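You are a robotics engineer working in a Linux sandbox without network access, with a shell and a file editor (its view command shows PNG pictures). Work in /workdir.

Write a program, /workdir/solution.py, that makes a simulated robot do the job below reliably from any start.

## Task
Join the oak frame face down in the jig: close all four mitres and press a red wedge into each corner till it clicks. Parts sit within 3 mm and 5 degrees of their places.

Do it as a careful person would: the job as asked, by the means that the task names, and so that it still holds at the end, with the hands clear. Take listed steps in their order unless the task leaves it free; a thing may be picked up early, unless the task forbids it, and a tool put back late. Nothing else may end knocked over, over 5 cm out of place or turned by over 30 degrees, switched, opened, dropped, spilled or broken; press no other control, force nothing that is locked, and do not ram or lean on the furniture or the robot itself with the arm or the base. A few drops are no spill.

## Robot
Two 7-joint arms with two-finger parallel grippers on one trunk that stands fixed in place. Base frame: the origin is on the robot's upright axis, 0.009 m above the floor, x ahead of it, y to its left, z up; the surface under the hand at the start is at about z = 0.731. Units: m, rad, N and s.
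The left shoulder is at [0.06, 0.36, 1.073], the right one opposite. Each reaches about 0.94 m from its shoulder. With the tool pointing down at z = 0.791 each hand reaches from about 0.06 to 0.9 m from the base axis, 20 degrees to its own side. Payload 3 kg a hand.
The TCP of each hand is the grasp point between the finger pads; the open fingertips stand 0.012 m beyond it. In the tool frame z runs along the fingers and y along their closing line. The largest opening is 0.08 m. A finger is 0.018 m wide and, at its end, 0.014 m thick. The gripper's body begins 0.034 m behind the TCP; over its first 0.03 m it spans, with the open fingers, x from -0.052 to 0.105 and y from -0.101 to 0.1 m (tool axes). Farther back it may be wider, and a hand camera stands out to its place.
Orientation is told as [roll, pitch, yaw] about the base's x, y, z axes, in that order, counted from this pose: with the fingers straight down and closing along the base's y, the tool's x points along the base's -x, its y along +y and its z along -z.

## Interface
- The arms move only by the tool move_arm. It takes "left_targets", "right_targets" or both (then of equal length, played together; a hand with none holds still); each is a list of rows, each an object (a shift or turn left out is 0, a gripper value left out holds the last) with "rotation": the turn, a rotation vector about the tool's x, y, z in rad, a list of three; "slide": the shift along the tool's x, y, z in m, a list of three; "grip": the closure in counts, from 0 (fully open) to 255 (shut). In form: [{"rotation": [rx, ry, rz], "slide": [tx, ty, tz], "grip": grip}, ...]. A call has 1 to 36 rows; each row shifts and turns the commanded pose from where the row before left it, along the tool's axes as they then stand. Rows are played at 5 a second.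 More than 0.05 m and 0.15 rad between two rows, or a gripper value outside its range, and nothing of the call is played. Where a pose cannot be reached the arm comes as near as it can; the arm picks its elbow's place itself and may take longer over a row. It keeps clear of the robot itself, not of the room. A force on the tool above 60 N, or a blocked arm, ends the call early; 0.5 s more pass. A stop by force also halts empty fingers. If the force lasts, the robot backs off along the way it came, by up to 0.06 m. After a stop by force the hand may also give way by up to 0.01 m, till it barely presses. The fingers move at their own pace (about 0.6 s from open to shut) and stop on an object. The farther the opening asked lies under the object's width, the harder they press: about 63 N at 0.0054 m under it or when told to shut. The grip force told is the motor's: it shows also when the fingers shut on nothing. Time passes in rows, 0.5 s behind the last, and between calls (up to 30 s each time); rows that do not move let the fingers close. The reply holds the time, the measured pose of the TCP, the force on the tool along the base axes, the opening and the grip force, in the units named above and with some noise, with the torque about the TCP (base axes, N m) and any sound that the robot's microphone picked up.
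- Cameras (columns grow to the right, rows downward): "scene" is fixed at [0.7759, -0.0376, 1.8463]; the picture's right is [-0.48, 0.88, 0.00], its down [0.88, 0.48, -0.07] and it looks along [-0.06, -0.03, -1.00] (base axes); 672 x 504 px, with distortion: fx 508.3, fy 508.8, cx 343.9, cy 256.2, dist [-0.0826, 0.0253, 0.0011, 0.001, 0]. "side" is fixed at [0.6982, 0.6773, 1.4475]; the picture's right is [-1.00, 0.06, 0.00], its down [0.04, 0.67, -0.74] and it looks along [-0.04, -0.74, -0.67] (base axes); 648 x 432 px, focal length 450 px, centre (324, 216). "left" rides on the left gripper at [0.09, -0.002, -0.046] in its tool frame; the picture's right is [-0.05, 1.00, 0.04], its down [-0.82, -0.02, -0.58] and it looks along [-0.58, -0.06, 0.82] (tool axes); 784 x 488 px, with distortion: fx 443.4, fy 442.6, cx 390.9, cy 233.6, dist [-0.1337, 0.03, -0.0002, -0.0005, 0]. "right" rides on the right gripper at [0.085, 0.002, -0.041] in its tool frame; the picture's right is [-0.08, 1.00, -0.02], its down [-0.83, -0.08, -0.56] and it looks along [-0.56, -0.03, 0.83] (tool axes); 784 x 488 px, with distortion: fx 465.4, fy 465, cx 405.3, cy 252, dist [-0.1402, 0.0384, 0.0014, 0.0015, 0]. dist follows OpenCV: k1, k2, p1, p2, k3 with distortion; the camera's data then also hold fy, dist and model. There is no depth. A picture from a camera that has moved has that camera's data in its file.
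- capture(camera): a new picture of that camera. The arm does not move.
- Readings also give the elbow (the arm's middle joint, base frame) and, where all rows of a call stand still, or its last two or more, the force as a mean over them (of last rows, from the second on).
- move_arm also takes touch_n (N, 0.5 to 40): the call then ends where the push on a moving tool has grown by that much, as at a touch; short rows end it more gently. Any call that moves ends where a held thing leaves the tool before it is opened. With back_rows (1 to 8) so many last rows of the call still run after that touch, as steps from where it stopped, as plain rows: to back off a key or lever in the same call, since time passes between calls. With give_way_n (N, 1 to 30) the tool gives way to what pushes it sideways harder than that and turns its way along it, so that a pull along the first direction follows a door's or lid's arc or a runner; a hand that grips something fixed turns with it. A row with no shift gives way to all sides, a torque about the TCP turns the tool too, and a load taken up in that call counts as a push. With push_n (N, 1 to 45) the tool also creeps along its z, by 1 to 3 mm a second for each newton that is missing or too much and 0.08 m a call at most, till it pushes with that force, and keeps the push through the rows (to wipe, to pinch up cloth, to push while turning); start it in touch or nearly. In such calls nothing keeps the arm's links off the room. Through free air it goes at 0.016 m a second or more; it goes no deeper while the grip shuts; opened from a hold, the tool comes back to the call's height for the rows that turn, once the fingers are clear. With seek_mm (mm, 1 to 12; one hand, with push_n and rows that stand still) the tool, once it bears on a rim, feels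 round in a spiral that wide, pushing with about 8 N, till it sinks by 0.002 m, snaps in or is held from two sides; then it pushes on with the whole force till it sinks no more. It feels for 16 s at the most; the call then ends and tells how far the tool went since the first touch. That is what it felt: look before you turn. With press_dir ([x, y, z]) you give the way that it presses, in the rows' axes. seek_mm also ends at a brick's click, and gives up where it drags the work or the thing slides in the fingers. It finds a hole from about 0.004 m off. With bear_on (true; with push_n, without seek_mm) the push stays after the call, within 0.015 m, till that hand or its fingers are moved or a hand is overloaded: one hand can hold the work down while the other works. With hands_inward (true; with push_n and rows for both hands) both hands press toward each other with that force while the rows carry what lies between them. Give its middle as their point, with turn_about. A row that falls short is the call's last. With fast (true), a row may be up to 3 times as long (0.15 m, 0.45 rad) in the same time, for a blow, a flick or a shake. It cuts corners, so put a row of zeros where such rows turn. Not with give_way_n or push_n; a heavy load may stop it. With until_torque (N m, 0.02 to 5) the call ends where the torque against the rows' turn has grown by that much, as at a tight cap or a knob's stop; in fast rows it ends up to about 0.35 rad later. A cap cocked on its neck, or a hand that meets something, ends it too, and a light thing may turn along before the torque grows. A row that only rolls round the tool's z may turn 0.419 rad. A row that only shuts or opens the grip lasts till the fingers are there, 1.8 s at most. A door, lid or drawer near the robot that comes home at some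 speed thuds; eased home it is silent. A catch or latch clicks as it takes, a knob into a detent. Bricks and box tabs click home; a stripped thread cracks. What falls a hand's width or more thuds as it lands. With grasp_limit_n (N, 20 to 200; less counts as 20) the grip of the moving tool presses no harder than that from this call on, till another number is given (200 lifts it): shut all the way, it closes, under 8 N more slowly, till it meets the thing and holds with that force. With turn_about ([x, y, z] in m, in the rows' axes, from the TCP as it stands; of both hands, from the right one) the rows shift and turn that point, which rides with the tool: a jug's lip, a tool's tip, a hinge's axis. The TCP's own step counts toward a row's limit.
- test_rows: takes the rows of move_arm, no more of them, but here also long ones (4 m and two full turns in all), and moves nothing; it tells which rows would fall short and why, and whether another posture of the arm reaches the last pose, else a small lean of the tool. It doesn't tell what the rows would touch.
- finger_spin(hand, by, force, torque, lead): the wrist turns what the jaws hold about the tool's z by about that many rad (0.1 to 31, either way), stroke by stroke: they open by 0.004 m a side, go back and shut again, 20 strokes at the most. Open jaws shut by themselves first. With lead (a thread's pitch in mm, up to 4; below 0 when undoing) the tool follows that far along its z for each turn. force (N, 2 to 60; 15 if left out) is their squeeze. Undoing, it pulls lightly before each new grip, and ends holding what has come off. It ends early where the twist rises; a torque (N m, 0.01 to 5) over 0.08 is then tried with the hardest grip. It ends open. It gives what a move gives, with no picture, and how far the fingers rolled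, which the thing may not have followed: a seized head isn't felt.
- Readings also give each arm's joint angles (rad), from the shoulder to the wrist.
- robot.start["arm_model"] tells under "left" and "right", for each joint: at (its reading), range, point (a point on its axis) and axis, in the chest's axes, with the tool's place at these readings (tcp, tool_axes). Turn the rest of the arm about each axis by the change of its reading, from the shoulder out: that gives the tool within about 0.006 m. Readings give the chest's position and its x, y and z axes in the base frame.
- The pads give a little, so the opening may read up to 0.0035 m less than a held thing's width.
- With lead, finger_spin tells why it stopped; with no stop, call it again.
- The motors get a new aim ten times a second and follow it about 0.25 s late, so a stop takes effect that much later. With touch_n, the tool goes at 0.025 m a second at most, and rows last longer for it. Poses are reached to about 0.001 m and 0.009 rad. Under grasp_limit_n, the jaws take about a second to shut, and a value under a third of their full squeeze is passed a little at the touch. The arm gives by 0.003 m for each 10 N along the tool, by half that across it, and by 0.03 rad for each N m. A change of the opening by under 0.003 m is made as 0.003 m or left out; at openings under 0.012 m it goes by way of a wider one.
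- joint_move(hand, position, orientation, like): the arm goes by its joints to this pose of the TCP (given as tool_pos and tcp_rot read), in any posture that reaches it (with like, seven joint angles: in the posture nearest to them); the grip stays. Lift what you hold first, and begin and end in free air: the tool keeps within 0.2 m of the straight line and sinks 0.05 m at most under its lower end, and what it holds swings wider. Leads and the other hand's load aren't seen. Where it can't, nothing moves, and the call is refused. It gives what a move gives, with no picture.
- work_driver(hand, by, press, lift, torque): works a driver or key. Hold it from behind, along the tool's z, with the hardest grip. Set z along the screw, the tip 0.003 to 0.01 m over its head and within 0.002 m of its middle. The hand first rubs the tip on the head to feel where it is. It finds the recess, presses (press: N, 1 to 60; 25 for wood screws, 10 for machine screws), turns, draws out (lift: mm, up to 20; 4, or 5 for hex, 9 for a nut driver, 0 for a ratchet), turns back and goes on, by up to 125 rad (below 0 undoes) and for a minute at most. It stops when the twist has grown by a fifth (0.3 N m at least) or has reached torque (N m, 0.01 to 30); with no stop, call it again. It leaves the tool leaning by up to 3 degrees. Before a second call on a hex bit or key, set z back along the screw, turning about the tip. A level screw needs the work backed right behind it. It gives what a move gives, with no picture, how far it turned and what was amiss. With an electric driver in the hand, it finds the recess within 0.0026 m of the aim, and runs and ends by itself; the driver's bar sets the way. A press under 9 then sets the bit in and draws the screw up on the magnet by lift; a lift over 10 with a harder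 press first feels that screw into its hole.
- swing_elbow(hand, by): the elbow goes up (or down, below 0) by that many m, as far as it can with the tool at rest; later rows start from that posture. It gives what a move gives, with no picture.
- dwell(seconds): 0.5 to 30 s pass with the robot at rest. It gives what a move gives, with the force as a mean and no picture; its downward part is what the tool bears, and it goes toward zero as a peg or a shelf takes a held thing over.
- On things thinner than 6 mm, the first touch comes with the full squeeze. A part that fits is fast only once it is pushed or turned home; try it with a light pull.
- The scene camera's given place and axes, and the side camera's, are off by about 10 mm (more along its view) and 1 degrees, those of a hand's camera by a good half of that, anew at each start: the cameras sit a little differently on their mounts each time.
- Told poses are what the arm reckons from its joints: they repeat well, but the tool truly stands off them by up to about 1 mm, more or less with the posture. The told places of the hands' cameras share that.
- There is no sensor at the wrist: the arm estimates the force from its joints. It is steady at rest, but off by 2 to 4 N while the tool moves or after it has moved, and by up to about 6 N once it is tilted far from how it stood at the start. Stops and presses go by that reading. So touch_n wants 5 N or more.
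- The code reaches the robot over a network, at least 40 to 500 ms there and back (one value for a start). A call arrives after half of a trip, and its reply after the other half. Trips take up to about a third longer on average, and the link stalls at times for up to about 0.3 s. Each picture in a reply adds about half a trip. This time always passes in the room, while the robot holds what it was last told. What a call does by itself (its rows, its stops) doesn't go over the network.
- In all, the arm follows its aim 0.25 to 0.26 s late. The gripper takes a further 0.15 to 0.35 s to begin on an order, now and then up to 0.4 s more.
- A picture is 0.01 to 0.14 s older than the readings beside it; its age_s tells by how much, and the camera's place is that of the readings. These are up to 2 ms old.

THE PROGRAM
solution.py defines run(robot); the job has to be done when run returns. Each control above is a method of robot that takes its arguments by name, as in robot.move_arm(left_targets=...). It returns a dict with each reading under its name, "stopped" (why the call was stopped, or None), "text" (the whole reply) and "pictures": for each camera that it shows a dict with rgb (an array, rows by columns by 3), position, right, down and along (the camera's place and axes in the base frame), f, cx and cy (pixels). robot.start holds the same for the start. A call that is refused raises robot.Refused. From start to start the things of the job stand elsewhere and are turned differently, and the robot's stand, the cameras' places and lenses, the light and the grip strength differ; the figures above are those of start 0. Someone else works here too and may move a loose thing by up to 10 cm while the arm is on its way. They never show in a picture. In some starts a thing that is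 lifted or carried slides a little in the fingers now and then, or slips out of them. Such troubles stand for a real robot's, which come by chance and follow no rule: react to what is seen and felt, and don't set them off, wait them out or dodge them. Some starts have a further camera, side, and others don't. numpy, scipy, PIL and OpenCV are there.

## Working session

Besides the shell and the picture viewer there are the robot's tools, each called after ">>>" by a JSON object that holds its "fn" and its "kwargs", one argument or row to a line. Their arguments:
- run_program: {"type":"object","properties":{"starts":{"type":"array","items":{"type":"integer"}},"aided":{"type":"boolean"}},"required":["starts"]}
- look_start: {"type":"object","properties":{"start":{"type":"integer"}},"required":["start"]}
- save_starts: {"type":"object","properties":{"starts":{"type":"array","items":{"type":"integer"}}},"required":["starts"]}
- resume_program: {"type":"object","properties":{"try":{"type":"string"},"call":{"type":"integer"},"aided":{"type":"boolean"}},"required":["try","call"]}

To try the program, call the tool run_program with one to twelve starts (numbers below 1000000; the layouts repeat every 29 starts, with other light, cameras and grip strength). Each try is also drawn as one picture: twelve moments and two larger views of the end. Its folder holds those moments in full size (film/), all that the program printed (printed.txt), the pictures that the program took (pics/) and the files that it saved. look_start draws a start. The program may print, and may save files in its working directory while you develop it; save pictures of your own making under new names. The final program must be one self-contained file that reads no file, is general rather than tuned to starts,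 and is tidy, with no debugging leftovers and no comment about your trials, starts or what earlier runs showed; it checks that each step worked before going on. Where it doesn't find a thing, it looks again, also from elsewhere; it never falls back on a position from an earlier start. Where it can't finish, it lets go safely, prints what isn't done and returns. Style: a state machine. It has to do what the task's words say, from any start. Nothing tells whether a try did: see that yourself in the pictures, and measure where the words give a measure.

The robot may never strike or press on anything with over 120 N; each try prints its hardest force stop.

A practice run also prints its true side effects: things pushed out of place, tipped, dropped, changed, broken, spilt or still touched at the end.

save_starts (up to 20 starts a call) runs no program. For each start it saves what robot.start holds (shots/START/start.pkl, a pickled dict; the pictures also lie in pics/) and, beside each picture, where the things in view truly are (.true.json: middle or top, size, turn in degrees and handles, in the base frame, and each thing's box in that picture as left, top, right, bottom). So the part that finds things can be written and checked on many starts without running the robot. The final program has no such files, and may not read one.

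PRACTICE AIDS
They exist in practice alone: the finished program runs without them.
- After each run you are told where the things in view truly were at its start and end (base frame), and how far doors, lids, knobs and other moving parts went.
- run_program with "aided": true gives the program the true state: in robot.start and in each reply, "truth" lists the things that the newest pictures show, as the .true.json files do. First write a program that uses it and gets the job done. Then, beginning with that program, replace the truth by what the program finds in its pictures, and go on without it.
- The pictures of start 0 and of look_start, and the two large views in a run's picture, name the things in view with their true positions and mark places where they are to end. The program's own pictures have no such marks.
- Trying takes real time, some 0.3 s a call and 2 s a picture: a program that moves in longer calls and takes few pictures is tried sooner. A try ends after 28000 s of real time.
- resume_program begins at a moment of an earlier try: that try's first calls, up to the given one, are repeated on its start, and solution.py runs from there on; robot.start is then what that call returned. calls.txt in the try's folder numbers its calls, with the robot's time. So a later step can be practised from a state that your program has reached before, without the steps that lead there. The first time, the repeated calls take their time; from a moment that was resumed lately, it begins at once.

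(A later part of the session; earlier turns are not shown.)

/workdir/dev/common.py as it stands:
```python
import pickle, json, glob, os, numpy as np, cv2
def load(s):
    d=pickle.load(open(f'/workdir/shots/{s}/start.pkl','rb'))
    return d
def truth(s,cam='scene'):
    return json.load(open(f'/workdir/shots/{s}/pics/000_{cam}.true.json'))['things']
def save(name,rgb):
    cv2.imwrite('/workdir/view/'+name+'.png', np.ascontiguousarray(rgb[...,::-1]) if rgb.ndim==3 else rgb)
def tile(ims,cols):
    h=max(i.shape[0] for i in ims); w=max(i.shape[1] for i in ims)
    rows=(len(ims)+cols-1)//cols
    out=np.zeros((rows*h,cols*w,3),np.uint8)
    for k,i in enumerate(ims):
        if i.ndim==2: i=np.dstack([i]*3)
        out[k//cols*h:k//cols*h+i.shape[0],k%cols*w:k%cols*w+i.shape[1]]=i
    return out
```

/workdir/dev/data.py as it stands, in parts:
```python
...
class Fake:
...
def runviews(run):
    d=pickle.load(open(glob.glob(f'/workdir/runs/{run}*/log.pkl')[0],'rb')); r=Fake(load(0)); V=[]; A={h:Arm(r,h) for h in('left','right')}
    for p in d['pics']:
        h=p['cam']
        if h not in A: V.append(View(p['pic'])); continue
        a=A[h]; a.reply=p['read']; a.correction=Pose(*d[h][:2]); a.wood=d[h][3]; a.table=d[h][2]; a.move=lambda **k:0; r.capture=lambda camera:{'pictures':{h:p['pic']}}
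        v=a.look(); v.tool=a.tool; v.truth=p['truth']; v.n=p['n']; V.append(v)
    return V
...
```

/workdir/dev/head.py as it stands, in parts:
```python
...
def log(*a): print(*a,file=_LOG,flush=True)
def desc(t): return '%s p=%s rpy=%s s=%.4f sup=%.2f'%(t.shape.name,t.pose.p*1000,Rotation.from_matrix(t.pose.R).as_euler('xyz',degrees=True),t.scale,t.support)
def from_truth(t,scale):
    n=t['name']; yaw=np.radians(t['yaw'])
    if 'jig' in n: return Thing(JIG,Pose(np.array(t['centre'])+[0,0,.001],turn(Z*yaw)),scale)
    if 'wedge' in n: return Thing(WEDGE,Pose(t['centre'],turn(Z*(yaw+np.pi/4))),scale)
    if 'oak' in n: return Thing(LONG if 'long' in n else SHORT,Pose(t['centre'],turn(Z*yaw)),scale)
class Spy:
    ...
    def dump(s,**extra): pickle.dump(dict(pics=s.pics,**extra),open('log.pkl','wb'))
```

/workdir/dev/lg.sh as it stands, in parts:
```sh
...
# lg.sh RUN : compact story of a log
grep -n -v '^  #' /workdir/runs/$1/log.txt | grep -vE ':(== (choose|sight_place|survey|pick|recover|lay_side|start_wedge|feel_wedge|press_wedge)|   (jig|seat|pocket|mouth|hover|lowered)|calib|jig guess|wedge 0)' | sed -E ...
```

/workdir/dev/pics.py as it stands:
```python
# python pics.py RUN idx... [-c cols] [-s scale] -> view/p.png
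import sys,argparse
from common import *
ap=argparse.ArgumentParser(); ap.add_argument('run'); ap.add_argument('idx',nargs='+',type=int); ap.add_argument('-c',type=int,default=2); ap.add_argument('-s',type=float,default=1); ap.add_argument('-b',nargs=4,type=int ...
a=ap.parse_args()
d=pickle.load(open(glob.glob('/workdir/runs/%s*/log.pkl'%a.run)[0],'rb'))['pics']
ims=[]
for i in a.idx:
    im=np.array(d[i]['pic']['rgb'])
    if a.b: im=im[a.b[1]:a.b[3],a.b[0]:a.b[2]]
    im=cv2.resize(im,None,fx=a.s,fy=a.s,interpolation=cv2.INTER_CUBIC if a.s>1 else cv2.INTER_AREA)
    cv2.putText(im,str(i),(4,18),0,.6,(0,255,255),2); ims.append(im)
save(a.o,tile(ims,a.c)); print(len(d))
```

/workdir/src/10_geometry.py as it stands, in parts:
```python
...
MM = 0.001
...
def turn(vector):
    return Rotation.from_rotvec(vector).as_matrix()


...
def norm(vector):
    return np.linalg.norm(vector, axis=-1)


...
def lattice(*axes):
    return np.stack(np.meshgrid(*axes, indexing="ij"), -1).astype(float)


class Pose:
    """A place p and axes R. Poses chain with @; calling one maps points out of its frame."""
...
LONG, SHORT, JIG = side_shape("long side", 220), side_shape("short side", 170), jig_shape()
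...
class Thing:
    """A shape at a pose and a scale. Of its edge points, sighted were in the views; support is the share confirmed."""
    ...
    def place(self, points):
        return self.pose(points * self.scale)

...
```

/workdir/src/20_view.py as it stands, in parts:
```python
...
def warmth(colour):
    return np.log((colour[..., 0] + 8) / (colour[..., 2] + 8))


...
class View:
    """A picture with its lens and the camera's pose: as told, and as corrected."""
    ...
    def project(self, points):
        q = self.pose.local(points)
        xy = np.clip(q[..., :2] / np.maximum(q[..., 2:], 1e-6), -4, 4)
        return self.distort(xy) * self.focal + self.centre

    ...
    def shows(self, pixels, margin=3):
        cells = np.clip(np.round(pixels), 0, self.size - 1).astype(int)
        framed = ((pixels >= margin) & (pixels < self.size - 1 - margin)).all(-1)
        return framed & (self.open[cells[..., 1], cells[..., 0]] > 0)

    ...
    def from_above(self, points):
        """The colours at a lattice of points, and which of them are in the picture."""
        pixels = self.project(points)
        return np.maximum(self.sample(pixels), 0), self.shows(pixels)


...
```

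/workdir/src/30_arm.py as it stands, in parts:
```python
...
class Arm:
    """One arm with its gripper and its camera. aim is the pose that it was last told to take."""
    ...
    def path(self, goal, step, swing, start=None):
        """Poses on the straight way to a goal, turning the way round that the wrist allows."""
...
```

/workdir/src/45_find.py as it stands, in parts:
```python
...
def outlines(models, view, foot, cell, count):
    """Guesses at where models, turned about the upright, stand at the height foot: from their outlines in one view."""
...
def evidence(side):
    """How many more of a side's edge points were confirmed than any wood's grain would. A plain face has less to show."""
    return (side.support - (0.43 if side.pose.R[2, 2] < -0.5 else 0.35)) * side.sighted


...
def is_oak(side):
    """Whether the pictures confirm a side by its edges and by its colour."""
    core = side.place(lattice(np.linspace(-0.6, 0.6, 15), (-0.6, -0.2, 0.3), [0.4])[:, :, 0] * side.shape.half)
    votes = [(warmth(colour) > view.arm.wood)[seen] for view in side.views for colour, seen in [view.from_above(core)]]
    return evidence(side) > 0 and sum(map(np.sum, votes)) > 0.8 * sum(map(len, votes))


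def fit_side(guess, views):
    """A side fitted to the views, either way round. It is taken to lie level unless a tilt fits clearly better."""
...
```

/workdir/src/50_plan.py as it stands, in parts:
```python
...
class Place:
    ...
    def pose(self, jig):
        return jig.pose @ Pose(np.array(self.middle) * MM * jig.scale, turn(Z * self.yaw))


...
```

```bash
cd /workdir && f=runs/027_start1/log.txt; sed -n '207,228p;430,440p' $f | cut -c1-250; grep -n -B1 -A1 -i 'refus' runs/027_start1/calls.txt | cut -c1-400 | head
```

```text
  #170 t=257.4 move l 3  p [769.8 250.1 777.7] r [  0.   -15.87 161.4 ] F [2.05, 0.06, 1.29] E [ 381.  341. 1129.] gap 28.9 59N  
== lay_side
  #171 t=259.4 move l 7  p [769.6 250.1 901. ] r [  0.   -15.87 161.4 ] F [0.6, 1.1, -3.0] E [ 365.  344. 1190.] gap 28.9 59N  
  #172 t=261.3 join l 0  p [785.6 156.3 902.2] r [  10.08   10.37 -169.48] F [1.5, 1.7, -1.6] E [ 333.  342. 1252.] gap 28.9 59N  
  #173 t=263.8 join l 0  p [789.8 124.5 902.1] r [  23.32   -8.31 -102.73] F [2.1, 2.3, -2.8] E [ 333.  340. 1251.] gap 28.9 59N  
  #174 t=266.5 join l 0  p [795.4  92.8 902.6] r [  1.15 -34.78 -31.91] F [0.6, 1.2, -2.7] E [ 340.  338. 1239.] gap 28.9 59N  
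  #175 t=269.6 join l 0  p [800.   61.3 902.1] r [-42.4  -15.93  44.18] F [1.1, 0.1, -1.5] E [ 353.  336. 1214.] gap 28.9 59N  
!! it found no way there; nothing moved
== recover
  #176 t=270.9 move l 3  p [800.1  61.4 902. ] r [-42.4  -15.93  44.18] F [1.17, 0.2, -1.49] E [ 353.  336. 1214.] gap 28.9 59N  
  #177 t=273.9 join l 0  p [793.  108.6 894.2] r [ -5.5  -29.16 -19.42] F [1.1, -1.4, -2.3] E [ 339.  340. 1242.] gap 28.9 58N  
  #178 t=276.2 join l 0  p [785.7 155.9 886.2] r [ 10.6  -9.8 -80.9] F [1.8, 1.2, -0.1] E [ 337.  341. 1245.] gap 28.9 59N  
  #179 t=278.5 join l 0  p [777.4 203.1 877.5] r [   0.17   -2.01 -139.23] F [1.9, 0.0, -2.8] E [ 348.  345. 1225.] gap 28.9 60N  
  #180 t=280.8 join l 0  p [769.4 250.3 869. ] r [ -0.11 -16.1  161.8 ] F [1.6, 0.0, -1.2] E [ 370.  346. 1175.] gap 28.9 59N  
  #181 t=281.5 move l 1  p [769.4 250.  869.5] r [  0.   -15.99 161.69] F [1.29, 0.11, -1.79] E [ 370.  346. 1176.] gap 28.9 59N  
  #182 capture left -> pic 41
   held 0.72 [-0.41  0.2  -1.12] [ 0.23 -0.42  0.56] err [ 0.1 -0.3 -0.1  0.7]
   SLID
  #183 t=283.1 move l 4  p [769.7 250.9 804.2] r [ -0.11 -15.7  161.69] F [0.3, 0.0, -0.8] E [ 378.  346. 1145.] gap 0.0 46N stopped in row 4 (left hand): the held thing left the tool; the commanded pose is now the measured one 
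!! the left hand stopped on its way down
== recover
  #184 t=284.3 move l 3  p [769.7 250.9 803.7] r [ -0.11 -15.7  161.69] F [0.45, 0.01, -0.75] E [ 378.  346. 1145.] gap 0.0 45N  
  #352 t=611.5 move l 3  p [773.7  66.9 794.8] r [ -0.11   0.34 175.33] F [1.2, 1.6, -0.5] E [ 378.  306. 1121.] gap 45.9 0N  
  #353 t=614.2 move l 11 {'touch_n': 8} p [773.5  66.4 769.6] r [ -0.11   0.34 175.33] F [2.9, 2.5, -1.1] E [ 380.  302. 1106.] gap 45.9 0N  
   lowered [-0.01 -0.16  0.35] [ 0.17 -0.24  0.01]
  #354 t=615.8 move l 3  p [773.6  66.6 768.7] r [ -0.11   0.34 175.33] F [2.89, 2.57, -1.16] E [ 380.  302. 1105.] gap 34.4 59N  
== hand_over
  #355 t=618.4 move l 10 {'touch_n': 15} p [773.5  66.4 793.7] r [ -0.11   0.4  175.27] F [0.8, 0.9, -4.9] E [ 378.  305. 1121.] gap 34.4 59N  
  #356 t=620.1 move l 6  p [773.   67.5 895.1] r [ -0.11   0.   175.38] F [-0.4, 1.0, -0.8] E [ 369.  314. 1170.] gap 0.0 45N stopped in row 6 (left hand): the held thing left the tool; the commanded pose is now the measured one 
!! the left hand could not rise
== recover
  #357 t=621.3 move l 3  p [773.   67.1 895.1] r [ -0.11   0.   175.33] F [-0.47, 1.1, -1.53] E [ 369.  314. 1170.] gap 0.0 46N  
  #358 t=622.9 move l 3  p [773.   67.1 895.1] r [ -0.11   0.   175.33] F [-0.46, 1.1, -1.55] E [ 369.  314. 1170.] gap 45.1 0N  
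```

View /workdir/runs/027_start1/film.png

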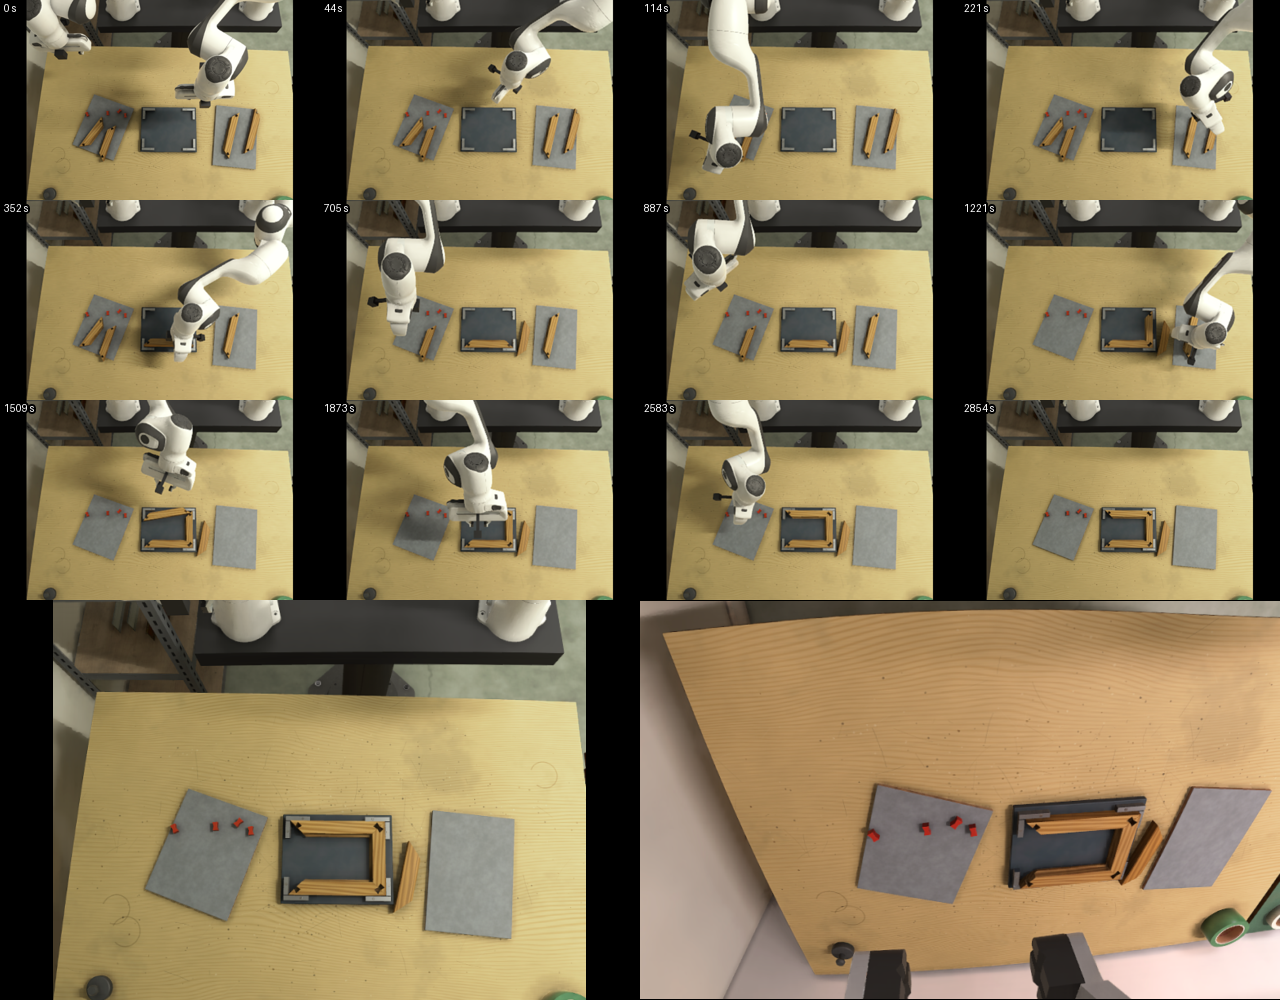

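```bash
cd /workdir/dev && export OMP_NUM_THREADS=1 OPENBLAS_NUM_THREADS=1; ls ../runs | grep -E '^02' | tr '\n' ' '; cat > g1.py <<'EOF'
from data import *
import sys
ims=[]
for run in sorted(glob.glob('/workdir/runs/02[0567]_*')):
    run=os.path.basename(run)
    try: V=runviews(run+'/../'+run) if False else None
    except: pass
    d=pickle.load(open(f'/workdir/runs/{run}/log.pkl','rb')); r=Fake(load(0))
    for h in('left','right'):
        a=Arm(r,h); a.correction=Pose(*d[h][:2]); P=[p for p in d['pics'] if p['cam']==h]
        f=lambda c:np.stack([np.log((c[...,0]+8)/(c[...,1]+8)),warmth(c),np.log(c.sum(-1)+24)],-1)
        T=np.concatenate([f(cv2.blur(np.float32(p['pic']['rgb']),(5,5))[::6,::6]).reshape(-1,3) for p in P[:7]]); T=T[T[:,1]>d[h][3]]
        O=[]
        for p in P[8:30]:
            v=View(p['pic'],a)
            for t in p['truth'] or ():
                if 'oak' in t['name'] and t['tilt']<3:
                    s=from_truth(t,1); c,seen=v.from_above(s.place(lattice(np.linspace(-.6,.6,15),np.linspace(-.7,.3,8),[1])[:,:,0]*s.shape.half))
                    if seen.all(): O.append(f(c.mean((0,1))))
        if O:
            O=np.array(O); print(run[-9:],h[0],'rg table',np.percentile(T[:,0],[5,50,90]),'oak',np.percentile(O[:,0],[0,50,100]),'| rb',np.percentile(T[:,1],[50]),np.percentile(O[:,1],[50]))
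    del d
EOF
python g1.py | sed 's/  */ /g'
```

```text
020_start291 020_start297 020_start299 020_start300 020_start301 020_start304 020_start305 020_start306 020_start308 020_start309 020_start310 020_start312 021_start300 022_start300 023_start300 024_start1 024_start14 024_start15 024_start18 024_start20 024_start22 024_start4 024_start9 025_start580 025_start583 025_start586 025_start588 025_start592 025_start593 025_start596 025_start603 025_start605 025_start606 025_start607 025_start608 026_start1 026_start14 026_start4 026_start9 027_start1 027_start14 027_start16 027_start4 _start291 l rg table [0.08 0.1 0.12] oak [0.18 0.19 0.22] | rb [0.56] [0.57]
_start291 r rg table [0.05 0.06 0.07] oak [0.1 0.16 0.17] | rb [0.59] [0.62]
_start297 l rg table [0.04 0.05 0.07] oak [0.22 0.23 0.26] | rb [0.34] [0.64]
_start297 r rg table [0.07 0.07 0.08] oak [0.21 0.25 0.26] | rb [0.38] [0.62]
_start299 l rg table [0.04 0.05 0.06] oak [0.16 0.17 0.19] | rb [0.32] [0.49]
_start299 r rg table [0.02 0.03 0.04] oak [0.11 0.16 0.17] | rb [0.23] [0.41]
_start300 l rg table [0.21 0.25 0.28] oak [0.27 0.3 0.33] | rb [0.54] [0.75]
_start300 r rg table [0.1 0.14 0.16] oak [0.17 0.19 0.21] | rb [0.39] [0.59]
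_start301 l rg table [0.04 0.11 0.14] oak [0.21 0.22 0.25] | rb [0.34] [0.69]
_start301 r rg table [0.12 0.22 0.24] oak [0.23 0.33 0.35] | rb [0.29] [0.55]
_start304 l rg table [0.19 0.24 0.26] oak [0.22 0.23 0.25] | rb [0.37] [0.68]
_start304 r rg table [0.16 0.25 0.27] oak [0.22 0.24 0.26] | rb [0.38] [0.72]
_start305 l rg table [0.1 0.11 0.12] oak [0.26 0.28 0.3 ] | rb [0.44] [0.68]
_start305 r rg table [0.12 0.13 0.14] oak [0.29 0.3 0.32] | rb [0.51] [0.68]
_start306 l rg table [0.12 0.14 0.16] oak [0.19 0.23 0.26] | rb [0.56] [0.64]
_start306 r rg table [0.24 0.26 0.28] oak [0.34 0.35 0.38] | rb [0.67] [0.69]
_start308 l rg table [0.14 0.16 0.19] oak [0.3 0.33 0.35] | rb [0.41] [0.85]
_start308 r rg table [0.19 0.21 0.24] oak [0.3 0.37 0.39] | rb [0.45] [0.83]
_start309 l rg table [-0.02 0. 0.16] oak [0.14 0.16 0.2 ] | rb [0.56] [0.63]
_start309 r rg table [0.05 0.07 0.08] oak [0.22 0.24 0.25] | rb [0.58] [0.68]
_start310 l rg table [0.08 0.14 0.16] oak [0.16 0.22 0.24] | rb [0.3] [0.75]
_start310 r rg table [0.1 0.18 0.2 ] oak [0.21 0.25 0.25] | rb [0.35] [0.75]
_start312 l rg table [0.13 0.18 0.22] oak [0.18 0.19 0.21] | rb [0.47] [0.55]
_start312 r rg table [0.15 0.17 0.21] oak [0.1 0.18 0.21] | rb [0.41] [0.48]
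_start580 l rg table [0.1 0.12 0.14] oak [0.31 0.32 0.35] | rb [0.45] [0.66]
_start580 r rg table [0.11 0.12 0.14] oak [0.33 0.35 0.39] | rb [0.53] [0.79]
_start583 l rg table [0.26 0.34 0.37] oak [0.26 0.3 0.32] | rb [0.67] [0.92]
_start583 r rg table [0.22 0.26 0.29] oak [0.18 0.21 0.23] | rb [0.57] [0.75]
_start586 l rg table [0.15 0.17 0.18] oak [0.23 0.24 0.26] | rb [0.49] [0.67]
_start586 r rg table [0.04 0.06 0.09] oak [0.12 0.14 0.16] | rb [0.46] [0.64]
_start588 l rg table [0.09 0.14 0.18] oak [0.28 0.32 0.4 ] | rb [0.45] [0.86]
_start588 r rg table [0.04 0.09 0.12] oak [0.13 0.23 0.29] | rb [0.3] [0.56]
_start592 l rg table [0.11 0.12 0.3 ] oak [0.37 0.38 0.4 ] | rb [0.46] [0.69]
_start592 r rg table [0.03 0.04 0.05] oak [0.25 0.27 0.28] | rb [0.48] [0.7]
_start593 l rg table [0.03 0.05 0.08] oak [0.13 0.15 0.17] | rb [0.44] [0.66]
_start593 r rg table [0.08 0.09 0.12] oak [0.17 0.19 0.21] | rb [0.42] [0.68]
_start596 l rg table [0.1 0.12 0.14] oak [0.16 0.2 0.24] | rb [0.57] [0.74]
_start596 r rg table [0.23 0.25 0.26] oak [0.32 0.35 0.36] | rb [0.65] [0.81]
_start603 l rg table [0.24 0.28 0.31] oak [0.25 0.28 0.29] | rb [0.54] [0.85]
_start603 r rg table [0.2 0.23 0.26] oak [0.14 0.2 0.22] | rb [0.52] [0.77]
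_start605 l rg table [0.14 0.15 0.16] oak [0.3 0.33 0.34] | rb [0.52] [0.65]
_start605 r rg table [0.03 0.04 0.05] oak [0.19 0.21 0.22] | rb [0.37] [0.49]
_start606 l rg table [0.11 0.14 0.16] oak [0.17 0.2 0.22] | rb [0.36] [0.76]
_start606 r rg table [0.12 0.15 0.17] oak [0.07 0.2 0.22] | rb [0.32] [0.71]
_start607 l rg table [0.06 0.07 0.09] oak [0.18 0.22 0.23] | rb [0.51] [0.66]
_start607 r rg table [0.1 0.11 0.14] oak [0.25 0.28 0.29] | rb [0.59] [0.71]
_start608 l rg table [0.13 0.17 0.19] oak [0.17 0.18 0.21] | rb [0.41] [0.62]
_start608 r rg table [0.17 0.28 0.3 ] oak [0.28 0.3 0.31] | rb [0.54] [0.76]
26_start1 l rg table [0.1 0.13 0.15] oak [0.14 0.26 0.29] | rb [0.61] [0.91]
26_start1 r rg table [0.19 0.22 0.24] oak [0.31 0.36 0.38] | rb [0.57] [0.86]
6_start14 l rg table [0.13 0.15 0.25] oak [0.24 0.27 0.3 ] | rb [0.74] [0.84]
6_start14 r rg table [0.17 0.18 0.2 ] oak [0.27 0.31 0.33] | rb [0.82] [0.91]
26_start4 l rg table [0.03 0.06 0.12] oak [0.07 0.23 0.24] | rb [0.58] [0.77]
26_start4 r rg table [0.06 0.09 0.11] oak [0.22 0.22 0.23] | rb [0.78] [0.85]
26_start9 l rg table [0.09 0.12 0.14] oak [0.13 0.15 0.17] | rb [0.39] [0.51]
26_start9 r rg table [0.11 0.13 0.15] oak [0.15 0.17 0.17] | rb [0.46] [0.56]
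27_start1 l rg table [0.1 0.13 0.15] oak [0.17 0.25 0.29] | rb [0.61] [0.87]
27_start1 r rg table [0.19 0.22 0.24] oak [0.31 0.36 0.38] | rb [0.57] [0.87]
7_start14 l rg table [0.13 0.15 0.25] oak [0.24 0.27 0.3 ] | rb [0.74] [0.82]
7_start14 r rg table [0.17 0.18 0.2 ] oak [0.27 0.31 0.33] | rb [0.82] [0.92]
7_start16 l rg table [0.13 0.15 0.16] oak [0.25 0.31 0.36] | rb [0.49] [0.82]
7_start16 r rg table [0.14 0.16 0.18] oak [0.27 0.34 0.38] | rb [0.46] [0.75]
27_start4 l rg table [0.03 0.06 0.12] oak [0.15 0.23 0.26] | rb [0.58] [0.77]
27_start4 r rg table [0.06 0.09 0.11] oak [0.22 0.22 0.22] | rb [0.78] [0.85]
```

```bash
cd /workdir/dev && export OMP_NUM_THREADS=1 OPENBLAS_NUM_THREADS=1; ls -la ../runs/027_start14/log.pkl; cat > g2.py <<'EOF'
from data import *
import sys
# keep a light copy of views that show a spot
def light(run,spot,lo,hi,name):
    d=pickle.load(open(f'/workdir/runs/{run}/log.pkl','rb')); r=Fake(load(0)); keep=[]
    for i,p in enumerate(d['pics'][:hi]):
        if i<lo or p['cam']=='scene': continue
        v=View(p['pic']); uv=v.project(np.array(spot))
        if (uv>60).all() and (uv<v.size-60).all(): keep.append(p); print(i,round(v.pose.p[2]-spot[2],2),end=' | ')
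    print(); d['pics']=keep[:16]; os.makedirs(f'/workdir/runs/x_{name}',exist_ok=True); pickle.dump(d,open(f'/workdir/runs/x_{name}/log.pkl','wb'))
    print([t for t in keep[0]['truth'] or () if 'oak' in t['name']][:3])
light('027_start14',[.824,-.006,.76],38,300,'a'); light('027_start1',[.77,.03,.752],76,280,'b')
EOF
python g2.py | cut -c1-900; python pics.py x_a 0 2 3 4 5 6 -c 3 -s .6 -o p1; python pics.py x_b 0 1 2 3 4 5 -c 3 -s .6 -o p2; python -c "
import cv2,numpy as np
cv2.imwrite('/workdir/view/p.png',np.vstack([cv2.imread('/workdir/view/p1.png'),cv2.imread('/workdir/view/p2.png')]))"
```

```text
-rw-r--r-- 1 agent agent 603427395 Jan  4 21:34 ../runs/027_start14/log.pkl
44 0.39 | 46 0.39 | 47 0.27 | 48 0.27 | 49 0.28 | 52 0.39 | 53 0.28 | 54 0.28 | 56 0.28 | 57 0.28 | 61 0.4 | 62 0.4 | 63 0.27 | 64 0.27 | 70 0.22 | 74 0.32 | 77 0.32 | 78 0.39 | 82 0.39 | 84 0.39 | 85 0.28 | 86 0.28 | 91 0.31 | 92 0.3 | 93 0.39 | 94 0.4 | 109 0.32 | 111 0.29 | 112 0.28 | 114 0.29 | 116 0.39 | 118 0.39 | 119 0.3 | 120 0.29 | 124 0.29 | 125 0.28 | 127 0.39 | 128 0.39 | 143 0.39 | 144 0.39 | 146 0.39 | 150 0.3 | 153 0.39 | 154 0.4 | 160 0.32 | 163 0.32 | 167 0.32 | 168 0.39 | 171 0.4 | 172 0.39 | 174 0.39 | 175 0.29 | 176 0.28 | 181 0.4 | 182 0.4 | 191 0.32 | 192 0.39 | 194 0.28 | 195 0.28 | 196 0.39 | 198 0.39 | 203 0.28 | 205 0.4 | 206 0.39 | 214 0.32 | 219 0.4 | 220 0.39 | 222 0.39 | 223 0.28 | 224 0.28 | 229 0.4 | 230 0.4 | 236 0.32 | 247 0.39 | 249 0.39 | 253 0.29 | 256 0.4 | 257 0.4 | 276 0.41 | 280 0.41 | 281 0.32 | 282 0.32 | 287 0.41 | 288 0.41 | 297 0.32 | 299 0.3
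[{'name': 'long oak side', 'centre': [0.654, 0.277, 0.77], 'size': [0.227, 0.037, 0.023], 'yaw': -62.0, 'tilt': 0, 'foot_top_z': [0.758, 0.781]}, {'name': 'short oak side', 'centre': [0.81, -0.281, 0.769], 'size': [0.175, 0.037, 0.023], 'yaw': 33.0, 'tilt': 0, 'foot_top_z': [0.758, 0.78]}, {'name': 'long oak side', 'centre': [0.824, -0.006, 0.76], 'size': [0.227, 0.037, 0.023], 'yaw': 103.0, 'tilt': 180, 'foot_top_z': [0.749, 0.772]}]
76 0.4 | 80 0.39 | 89 0.29 | 90 0.28 | 91 0.4 | 92 0.4 | 96 0.39 | 100 0.33 | 101 0.32 | 104 0.39 | 111 0.4 | 112 0.4 | 113 0.4 | 114 0.4 | 116 0.39 | 118 0.12 | 119 0.33 | 120 0.32 | 121 0.32 | 122 0.32 | 124 0.32 | 125 0.32 | 126 0.39 | 128 0.29 | 130 0.32 | 131 0.31 | 132 0.4 | 133 0.27 | 134 0.27 | 141 0.4 | 142 0.4 | 143 0.4 | 144 0.4 | 146 0.39 | 147 0.33 | 148 0.32 | 149 0.3 | 150 0.3 | 153 0.33 | 154 0.32 | 155 0.33 | 156 0.32 | 157 0.4 | 158 0.32 | 159 0.31 | 169 0.4 | 176 0.4 | 177 0.4 | 184 0.27 | 185 0.27 | 186 0.33 | 187 0.32 | 188 0.41 | 189 0.33 | 190 0.32 | 191 0.33 | 192 0.33 | 202 0.41 | 203 0.32 | 204 0.31 | 208 0.4 | 209 0.33 | 210 0.32 | 215 0.41 | 216 0.41 | 220 0.41 | 223 0.32 | 224 0.31 | 225 0.33 | 226 0.32 | 227 0.4 | 228 0.32 | 229 0.31 | 239 0.39 | 243 0.39 | 244 0.4 | 245 0.4 | 246 0.4 | 247 0.4 | 252 0.27 | 253 0.27 | 254 0.33 | 255 0.32 | 256 0.4 | 257 0.32
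[]
16
16
```

View /workdir/view/p.png

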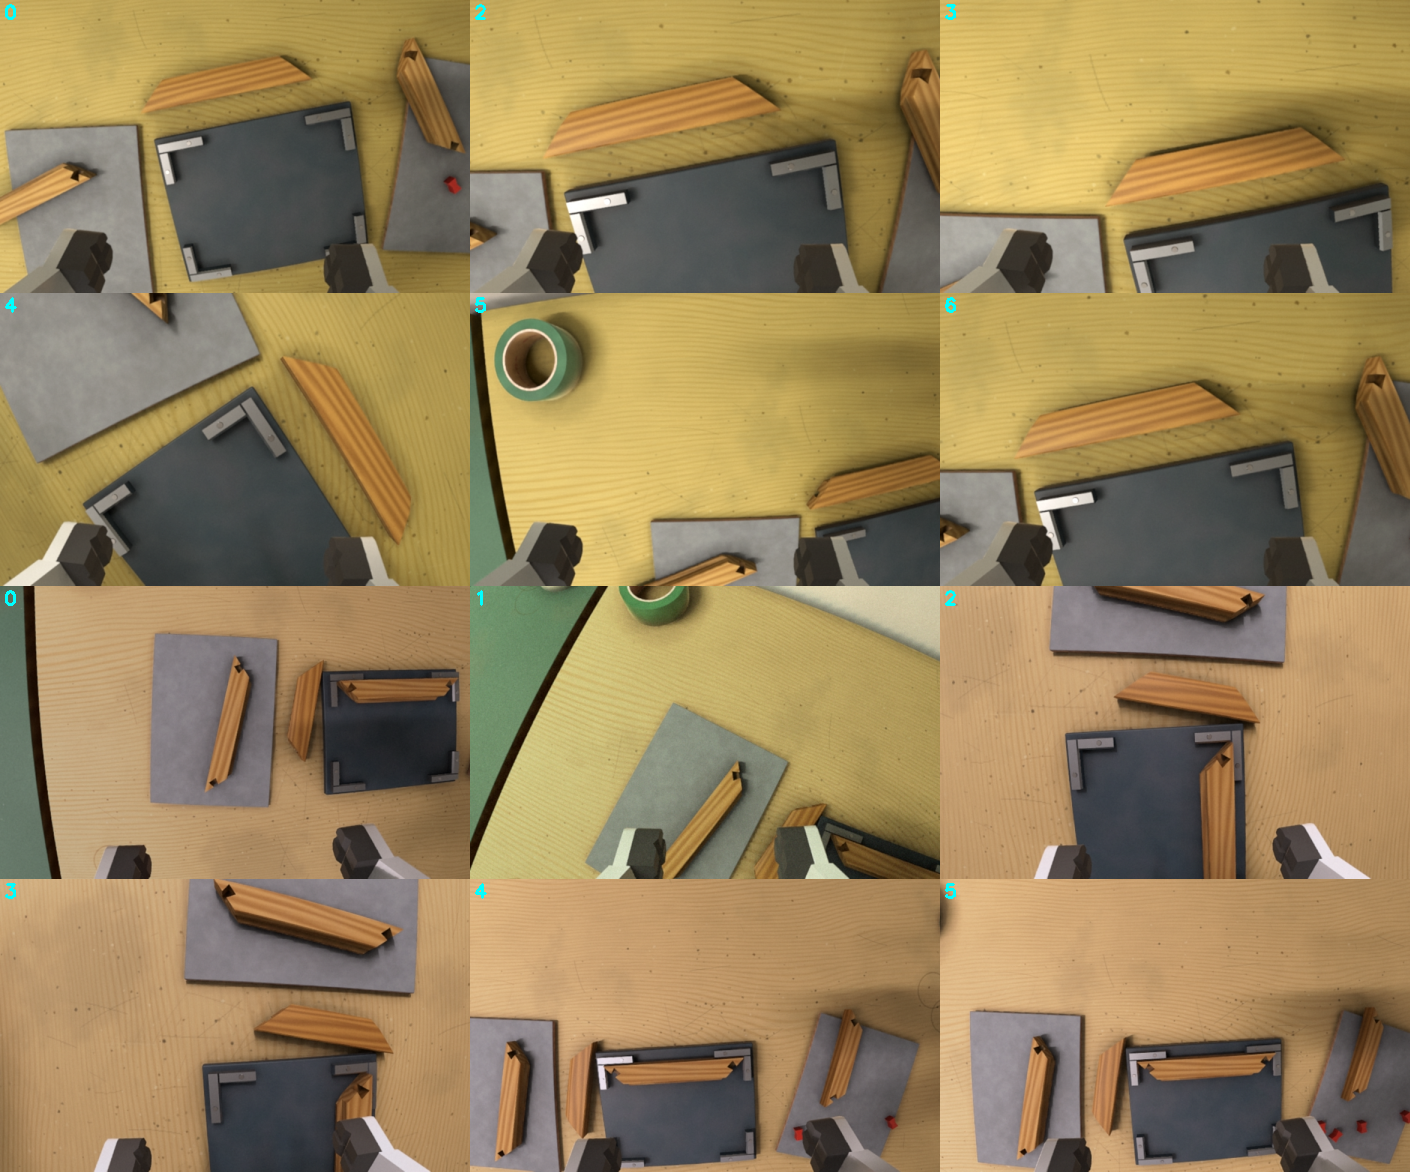

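```bash
cd /workdir/dev && export OMP_NUM_THREADS=1 OPENBLAS_NUM_THREADS=1; cat d2.py; cat > g3.py <<'EOF'
from data import *
for run,pairs in(('x_a',[(0,),(2,3),(6,7)]),('x_b',[(0,),(4,),(2,3)])):
    V=runviews(run); sc={'x_a':1.03,'x_b':.985}[run]
    for pr in pairs:
        vs=[V[i] for i in pr]; table=vs[0].arm.table; t=time.time()
        models = [Thing(shape, Pose(R=turn(X * roll)), sc) for shape in (LONG, SHORT) for roll in (0, np.pi / 2)]
        G=[g for v in vs for g in outlines(models,v,table+.003,MM,4)]; t1=time.time()-t
        spot=np.array({'x_a':[.824,-.006,.76],'x_b':[.77,.03,.752]}[run]); print(run,pr,len(G),'%.1f'%t1)
        for g in G:
            if norm(g.pose.p-spot)<.04:
                s=fit_side(g,vs); print('   g%.2f'%g.support,desc(s),s.sighted,'ev %.0f'%evidence(s),is_oak(s))
EOF
python g3.py | sed -E 's/ s=[0-9.]+//; s/  */ /g'
```

```text
from data import *
import sys
from multiprocessing import Pool
def rep(S,t):
    if not S: return 'none **'.ljust(40)
    f=min(S,key=lambda f:norm(f.pose.p-t['centre'])); e=(f.pose.p-t['centre'])*1000
    tilt=np.degrees(np.arccos(np.clip(f.pose.R[2,2],-1,1))); dy=(np.degrees(heading(f.pose.R[:,0]))-t['yaw']+180)%360-180
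    return ('%s %5.1f %5.1f y%6.1f t%4.0f s%.2f e%3d %s'%(f.shape.name[0]==t['name'][0] and ' ' or 'X',norm(e[:2]),e[2],dy,tilt,f.support,evidence(f),'' if norm(e)<4 and abs(tilt-t['tilt'])<5 and abs(dy)<3 else '**')).ljust(40)
def false(S,V): return [(round(float(f.support),2),round(evidence(f))) for f in S if np.mean([v.shows(v.project(f.edges)) for v in f.views])>.8 and all(norm((f.pose.p-u['centre'])[:2])>.02 for v in V for u in v.truth if 'oak' in u['name'])]
def one(k):
    t,sc,V=D[k]
    t0=time.time(); A=find_sides(V[:1],V[0].arm.table,.006,sc); t1=time.time()
    near=[a for a in A if norm(a.pose.p-t['centre'])<.04]
    B=find_sides(V[1:],V[0].arm.table,np.clip(near[0].pose.p[2]-.014-V[0].arm.table,0,.025) if near else .006,sc)
    return ' '.join(map(str,('%2d %3d |'%(k,t['tilt']),rep(A,t),'|',rep(B,t),'%.0f %.0f'%(t1-t0,time.time()-t1),false(A,V),false(B,V))))
if __name__=='__main__':
    D=drops(sys.argv[1]); cv2.setNumThreads(1)
    with Pool(2) as P:
        for l in P.imap(one,[int(a) for a in sys.argv[2:]] or range(len(D))): print(l,flush=True)
x_a (0,) 16 2.1
 g0.49 long side p=[788.85 -14.67 766.99] rpy=[ 90.21 0.04 -58.76] sup=0.24 192 ev -21 False
x_a (2, 3) 32 2.1
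 g0.42 long side p=[800.38 -3.9 772.48] rpy=[ -0.02 0.01 -54.14] sup=0.18 318 ev -55 False
 g0.50 long side p=[787.08 -21.24 770.79] rpy=[ 90.04 -0.02 118.79] sup=0.19 468 ev -76 False
 g0.39 short side p=[830.34 -30.91 760.08] rpy=[179.98 0. 103.42] sup=0.42 268 ev -4 False
 g0.44 long side p=[824.38 -5.87 760.12] rpy=[-179.99 -0. 103.39] sup=0.52 250 ev 22 True
 g0.42 long side p=[805.41 -2.42 768.69] rpy=[ 0. 0.01 -57.65] sup=0.15 292 ev -59 False
 g0.49 long side p=[792.76 -20.25 760.97] rpy=[ 90.01 -0.04 120.98] sup=0.14 468 ev -97 False
 g0.47 short side p=[834.26 -12.5 763.12] rpy=[ 89.96 -0.02 -76.56] sup=0.21 423 ev -59 False
 g0.44 short side p=[797.32 -25.92 779.09] rpy=[ 89.52 -0.06 -57.76] sup=0.14 447 ev -93 False
x_a (6, 7) 32 2.4
 g0.44 long side p=[824.52 -5.79 760.33] rpy=[180. -0. 103.4] sup=0.53 252 ev 26 True
 g0.42 long side p=[805.79 -5.03 754.87] rpy=[180. -0. 121.92] sup=0.20 290 ev -66 False
 g0.48 long side p=[790.99 -19.42 774.8 ] rpy=[ 89.98 0.01 -60.8 ] sup=0.16 470 ev -88 False
 g0.43 short side p=[831.05 -30.72 760.92] rpy=[176.12 0.43 103.51] sup=0.50 317 ev 23 True
 g0.45 long side p=[824.52 -5.79 760.33] rpy=[180. -0. 103.4] sup=0.53 252 ev 26 True
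 g0.43 long side p=[804.1 -7.48 754.27] rpy=[-180. -0.01 122.62] sup=0.20 289 ev -66 False
 g0.42 long side p=[813.73 19.87 754.14] rpy=[ 0.03 0. -59.77] sup=0.16 329 ev -63 False
 g0.48 long side p=[793.91 -14.26 772.36] rpy=[ 90. 0.01 -57.71] sup=0.17 471 ev -86 False
 g0.48 short side p=[834.99 -12.73 762.44] rpy=[ 90. 0. 103.61] sup=0.26 408 ev -39 False
 g0.45 short side p=[794.87 -35.28 783.92] rpy=[ 90. 0. 124.76] sup=0.16 446 ev -84 False
x_b (0,) 16 2.8
x_b (4,) 16 2.8
x_b (2, 3) 32 3.3
 g0.44 long side p=[744. 33.92 748.39] rpy=[ 17.03 -5.6 -44.53] sup=0.31 373 ev -16 False
 g0.50 short side p=[752.99 43.05 752.79] rpy=[ 0. 0. -13.53] sup=0.45 352 ev 36 True
 g0.54 short side p=[748.88 20.4 762.36] rpy=[101.24 -7.58 178.78] sup=0.37 450 ev 7 True
```

```bash
cd /workdir/dev && export OMP_NUM_THREADS=1 OPENBLAS_NUM_THREADS=1; cat > g4.py <<'EOF'
from data import *
def hue(c): return np.log((c[...,0]+8)**2/(c[...,1]+8)/(c[...,2]+8))
def oak(v):
    c=cv2.blur(v.rgb,(7,7)); h=hue(c); w=warmth(c)>v.arm.wood
    return h-np.median(h[w])
ims=[]
for run in('020_start312','020_start291','020_start306','025_start583','026_start9','020_start304','x_b','025_start608'):
    V=runviews(run); C=[v for v in V[(0 if run[0]=='x' else 17):] if v.arm and v.pose.p[2]-v.arm.table>.3]
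    def ont(v): return sum(('oak' in t['name'])*(1+5*(t['foot_top_z'][0]<v.arm.table+.003))*v.shows(v.project(np.array([t['centre']])),60)[0] for t in v.truth or ())
    v=max(C,key=ont); ims+=[cv2.resize(v.rgb.astype(np.uint8),None,fx=.5,fy=.5),cv2.resize(np.clip(80+oak(v)*800,0,255).astype(np.uint8),None,fx=.5,fy=.5)]
    del V,C
save('p',tile(ims,4))
EOF
python g4.py
```

```text
(no output)
```

View /workdir/view/p.png

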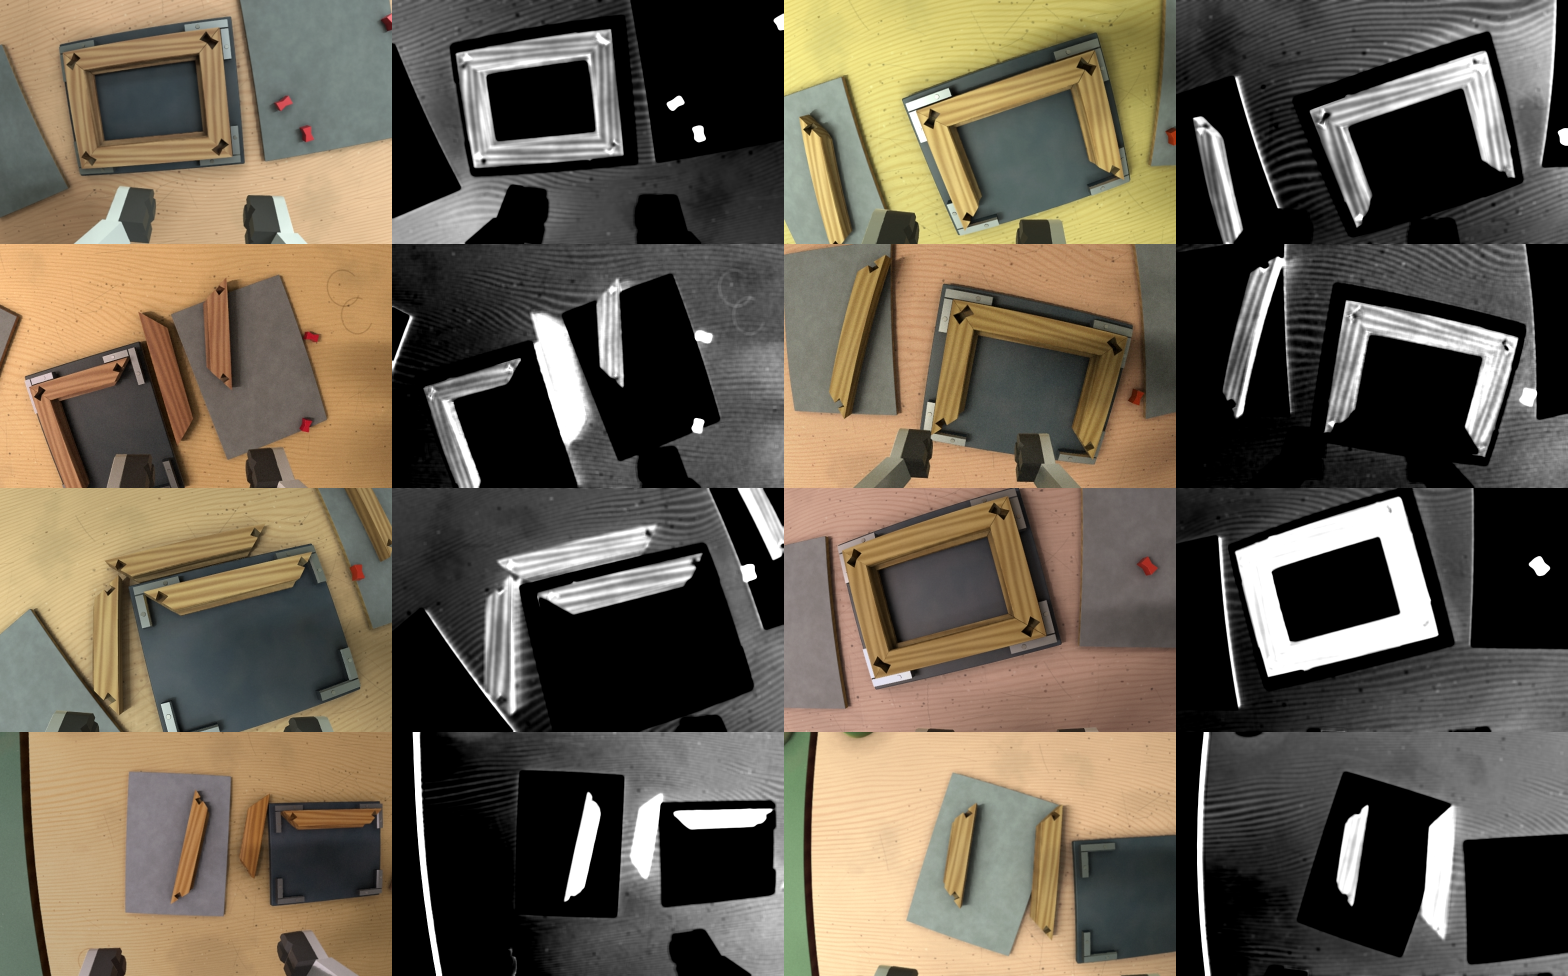

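```bash
cd /workdir/dev && export OMP_NUM_THREADS=1 OPENBLAS_NUM_THREADS=1; cat > g5.py <<'EOF'
from data import *
def hue(c): return np.log((c[...,0]+8)**2/(c[...,1]+8)/(c[...,2]+8))
for run in sorted(glob.glob('/workdir/runs/02[045]_*')):
    d=pickle.load(open(f'{run}/log.pkl','rb')); r=Fake(load(0)); out=[]
    for h in('left','right'):
        a=Arm(r,h); a.correction=Pose(*d[h][:2]); P=[p for p in d['pics'] if p['cam']==h]; M=[]; O=[]
        for k,p in enumerate(P[:40]):
            c=cv2.blur(np.float32(p['pic']['rgb']),(7,7))[::5,::5]; w=warmth(c)>d[h][3]
            m=np.percentile(hue(c)[w],50) if w.mean()>.35 else np.nan; M.append(m); v=View(p['pic'],a)
            for t in p['truth'] or ():
                if 'oak' in t['name'] and t['tilt']<3 and v.pose.p[2]>.98 and p['read'][h+'_finger_force']<10:
                    s=from_truth(t,1); c,seen=v.from_above(s.place(lattice(np.linspace(-.6,.6,15),np.linspace(-.7,.3,8),[1])[:,:,0]*s.shape.half))
                    if seen.all() and v.project(s.pose.p)[1]<330: O.append((hue(c.mean((0,1))),m))
        h0=np.nanmedian(M[:7]); O=np.array(O)
        out.append('%s %s %s'%tuple((np.nanpercentile(x,q)*100).round().astype(int) for x,q in((np.array(M[7:])-h0,[0,50,100]),(O[:,0]-h0,[3,50]),(O[:,0]-O[:,1],[3,50]))))
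    print(run[-4:],*out,sep=' | '); del d
EOF
python g5.py 2>/dev/null| sed 's/  */ /g'
```

```text
t291 | [-6 2 11] [ 5 10] [ 3 11] | [-1 3 15] [ 6 14] [ 4 12]
t297 | [-3 1 46] [44 52] [44 50] | [ 0 1 38] [35 40] [33 39]
t299 | [-1 3 7] [27 31] [24 29] | [-2 1 27] [27 33] [27 32]
t300 | [-8 1 10] [22 25] [17 24] | [-5 2 29] [21 26] [19 25]
t301 | [-4 2 27] [41 49] [38 45] | [-2 1 38] [32 37] [31 36]
t304 | [-8 1 16] [27 31] [25 30] | [-2 0 32] [29 33] [29 32]
t305 | [-6 2 32] [37 41] [36 38] | [-5 1 34] [30 34] [29 34]
t306 | [-7 -4 12] [13 18] [14 20] | [-7 1 22] [ 8 11] [ 7 12]
t308 | [-4 -2 30] [53 59] [54 59] | [-4 0 44] [47 55] [47 55]
t309 | [-6 0 19] [17 22] [16 23] | [-4 1 29] [21 30] [19 28]
t310 | [-2 3 40] [47 54] [45 51] | [-1 2 9] [39 44] [37 43]
t312 | [-17 -5 1] [6 9] [ 9 11] | [-7 0 10] [3 9] [ 7 10]
art1 | [-12 -1 9] [34 40] [33 43] | [-4 2 7] [33 43] [35 41]
rt14 | [-4 -1 4] [16 19] [16 20] | [-2 2 5] [13 24] [12 23]
rt15 | [-4 0 15] [20 24] [21 25] | [-3 0 5] [17 24] [18 25]
rt18 | [-3 -2 0] [14 15] [15 17] | [-6 0 13] [12 16] [13 16]
rt20 | [-2 0 2] [40 43] [40 43] | [-1 1 6] [37 44] [37 42]
rt22 | [-15 -1 10] [25 29] [25 30] | [-6 0 9] [30 36] [31 37]
art4 | [-4 -1 13] [26 28] [20 30] | [-18 -6 3] [13 20] [17 26]
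art9 | [-3 1 10] [ 9 12] [ 4 12] | [-2 1 8] [11 14] [10 14]
t580 | [-7 -1 13] [38 39] [39 39] | [-6 1 15] [44 49] [44 48]
t583 | [-10 9 17] [16 21] [ 8 15] | [0 2 9] [ 6 14] [ 4 12]
t586 | [-4 4 26] [22 26] [18 22] | [-8 1 22] [19 26] [19 26]
t588 | [-10 1 57] [43 59] [44 57] | [-5 0 34] [33 47] [33 46]
t592 | [-3 1 47] [44 48] [42 47] | [-2 0 40] [39 44] [39 44]
t593 | [-5 -2 7] [32 35] [32 37] | [-5 1 34] [30 38] [33 37]
t596 | [-4 -1 6] [24 30] [24 32] | [-5 0 19] [21 27] [21 27]
t603 | [-4 2 9] [24 32] [23 30] | [-6 -1 5] [16 23] [16 25]
t605 | [-4 1 28] [23 30] [22 28] | [-2 1 15] [24 29] [23 28]
t606 | [-2 1 6] [39 48] [39 44] | [-8 1 47] [40 45] [39 43]
t607 | [-3 3 22] [22 32] [23 28] | [0 2 8] [25 29] [23 28]
t608 | [-4 3 7] [20 23] [16 20] | [ 0 3 22] [19 24] [16 21]
```

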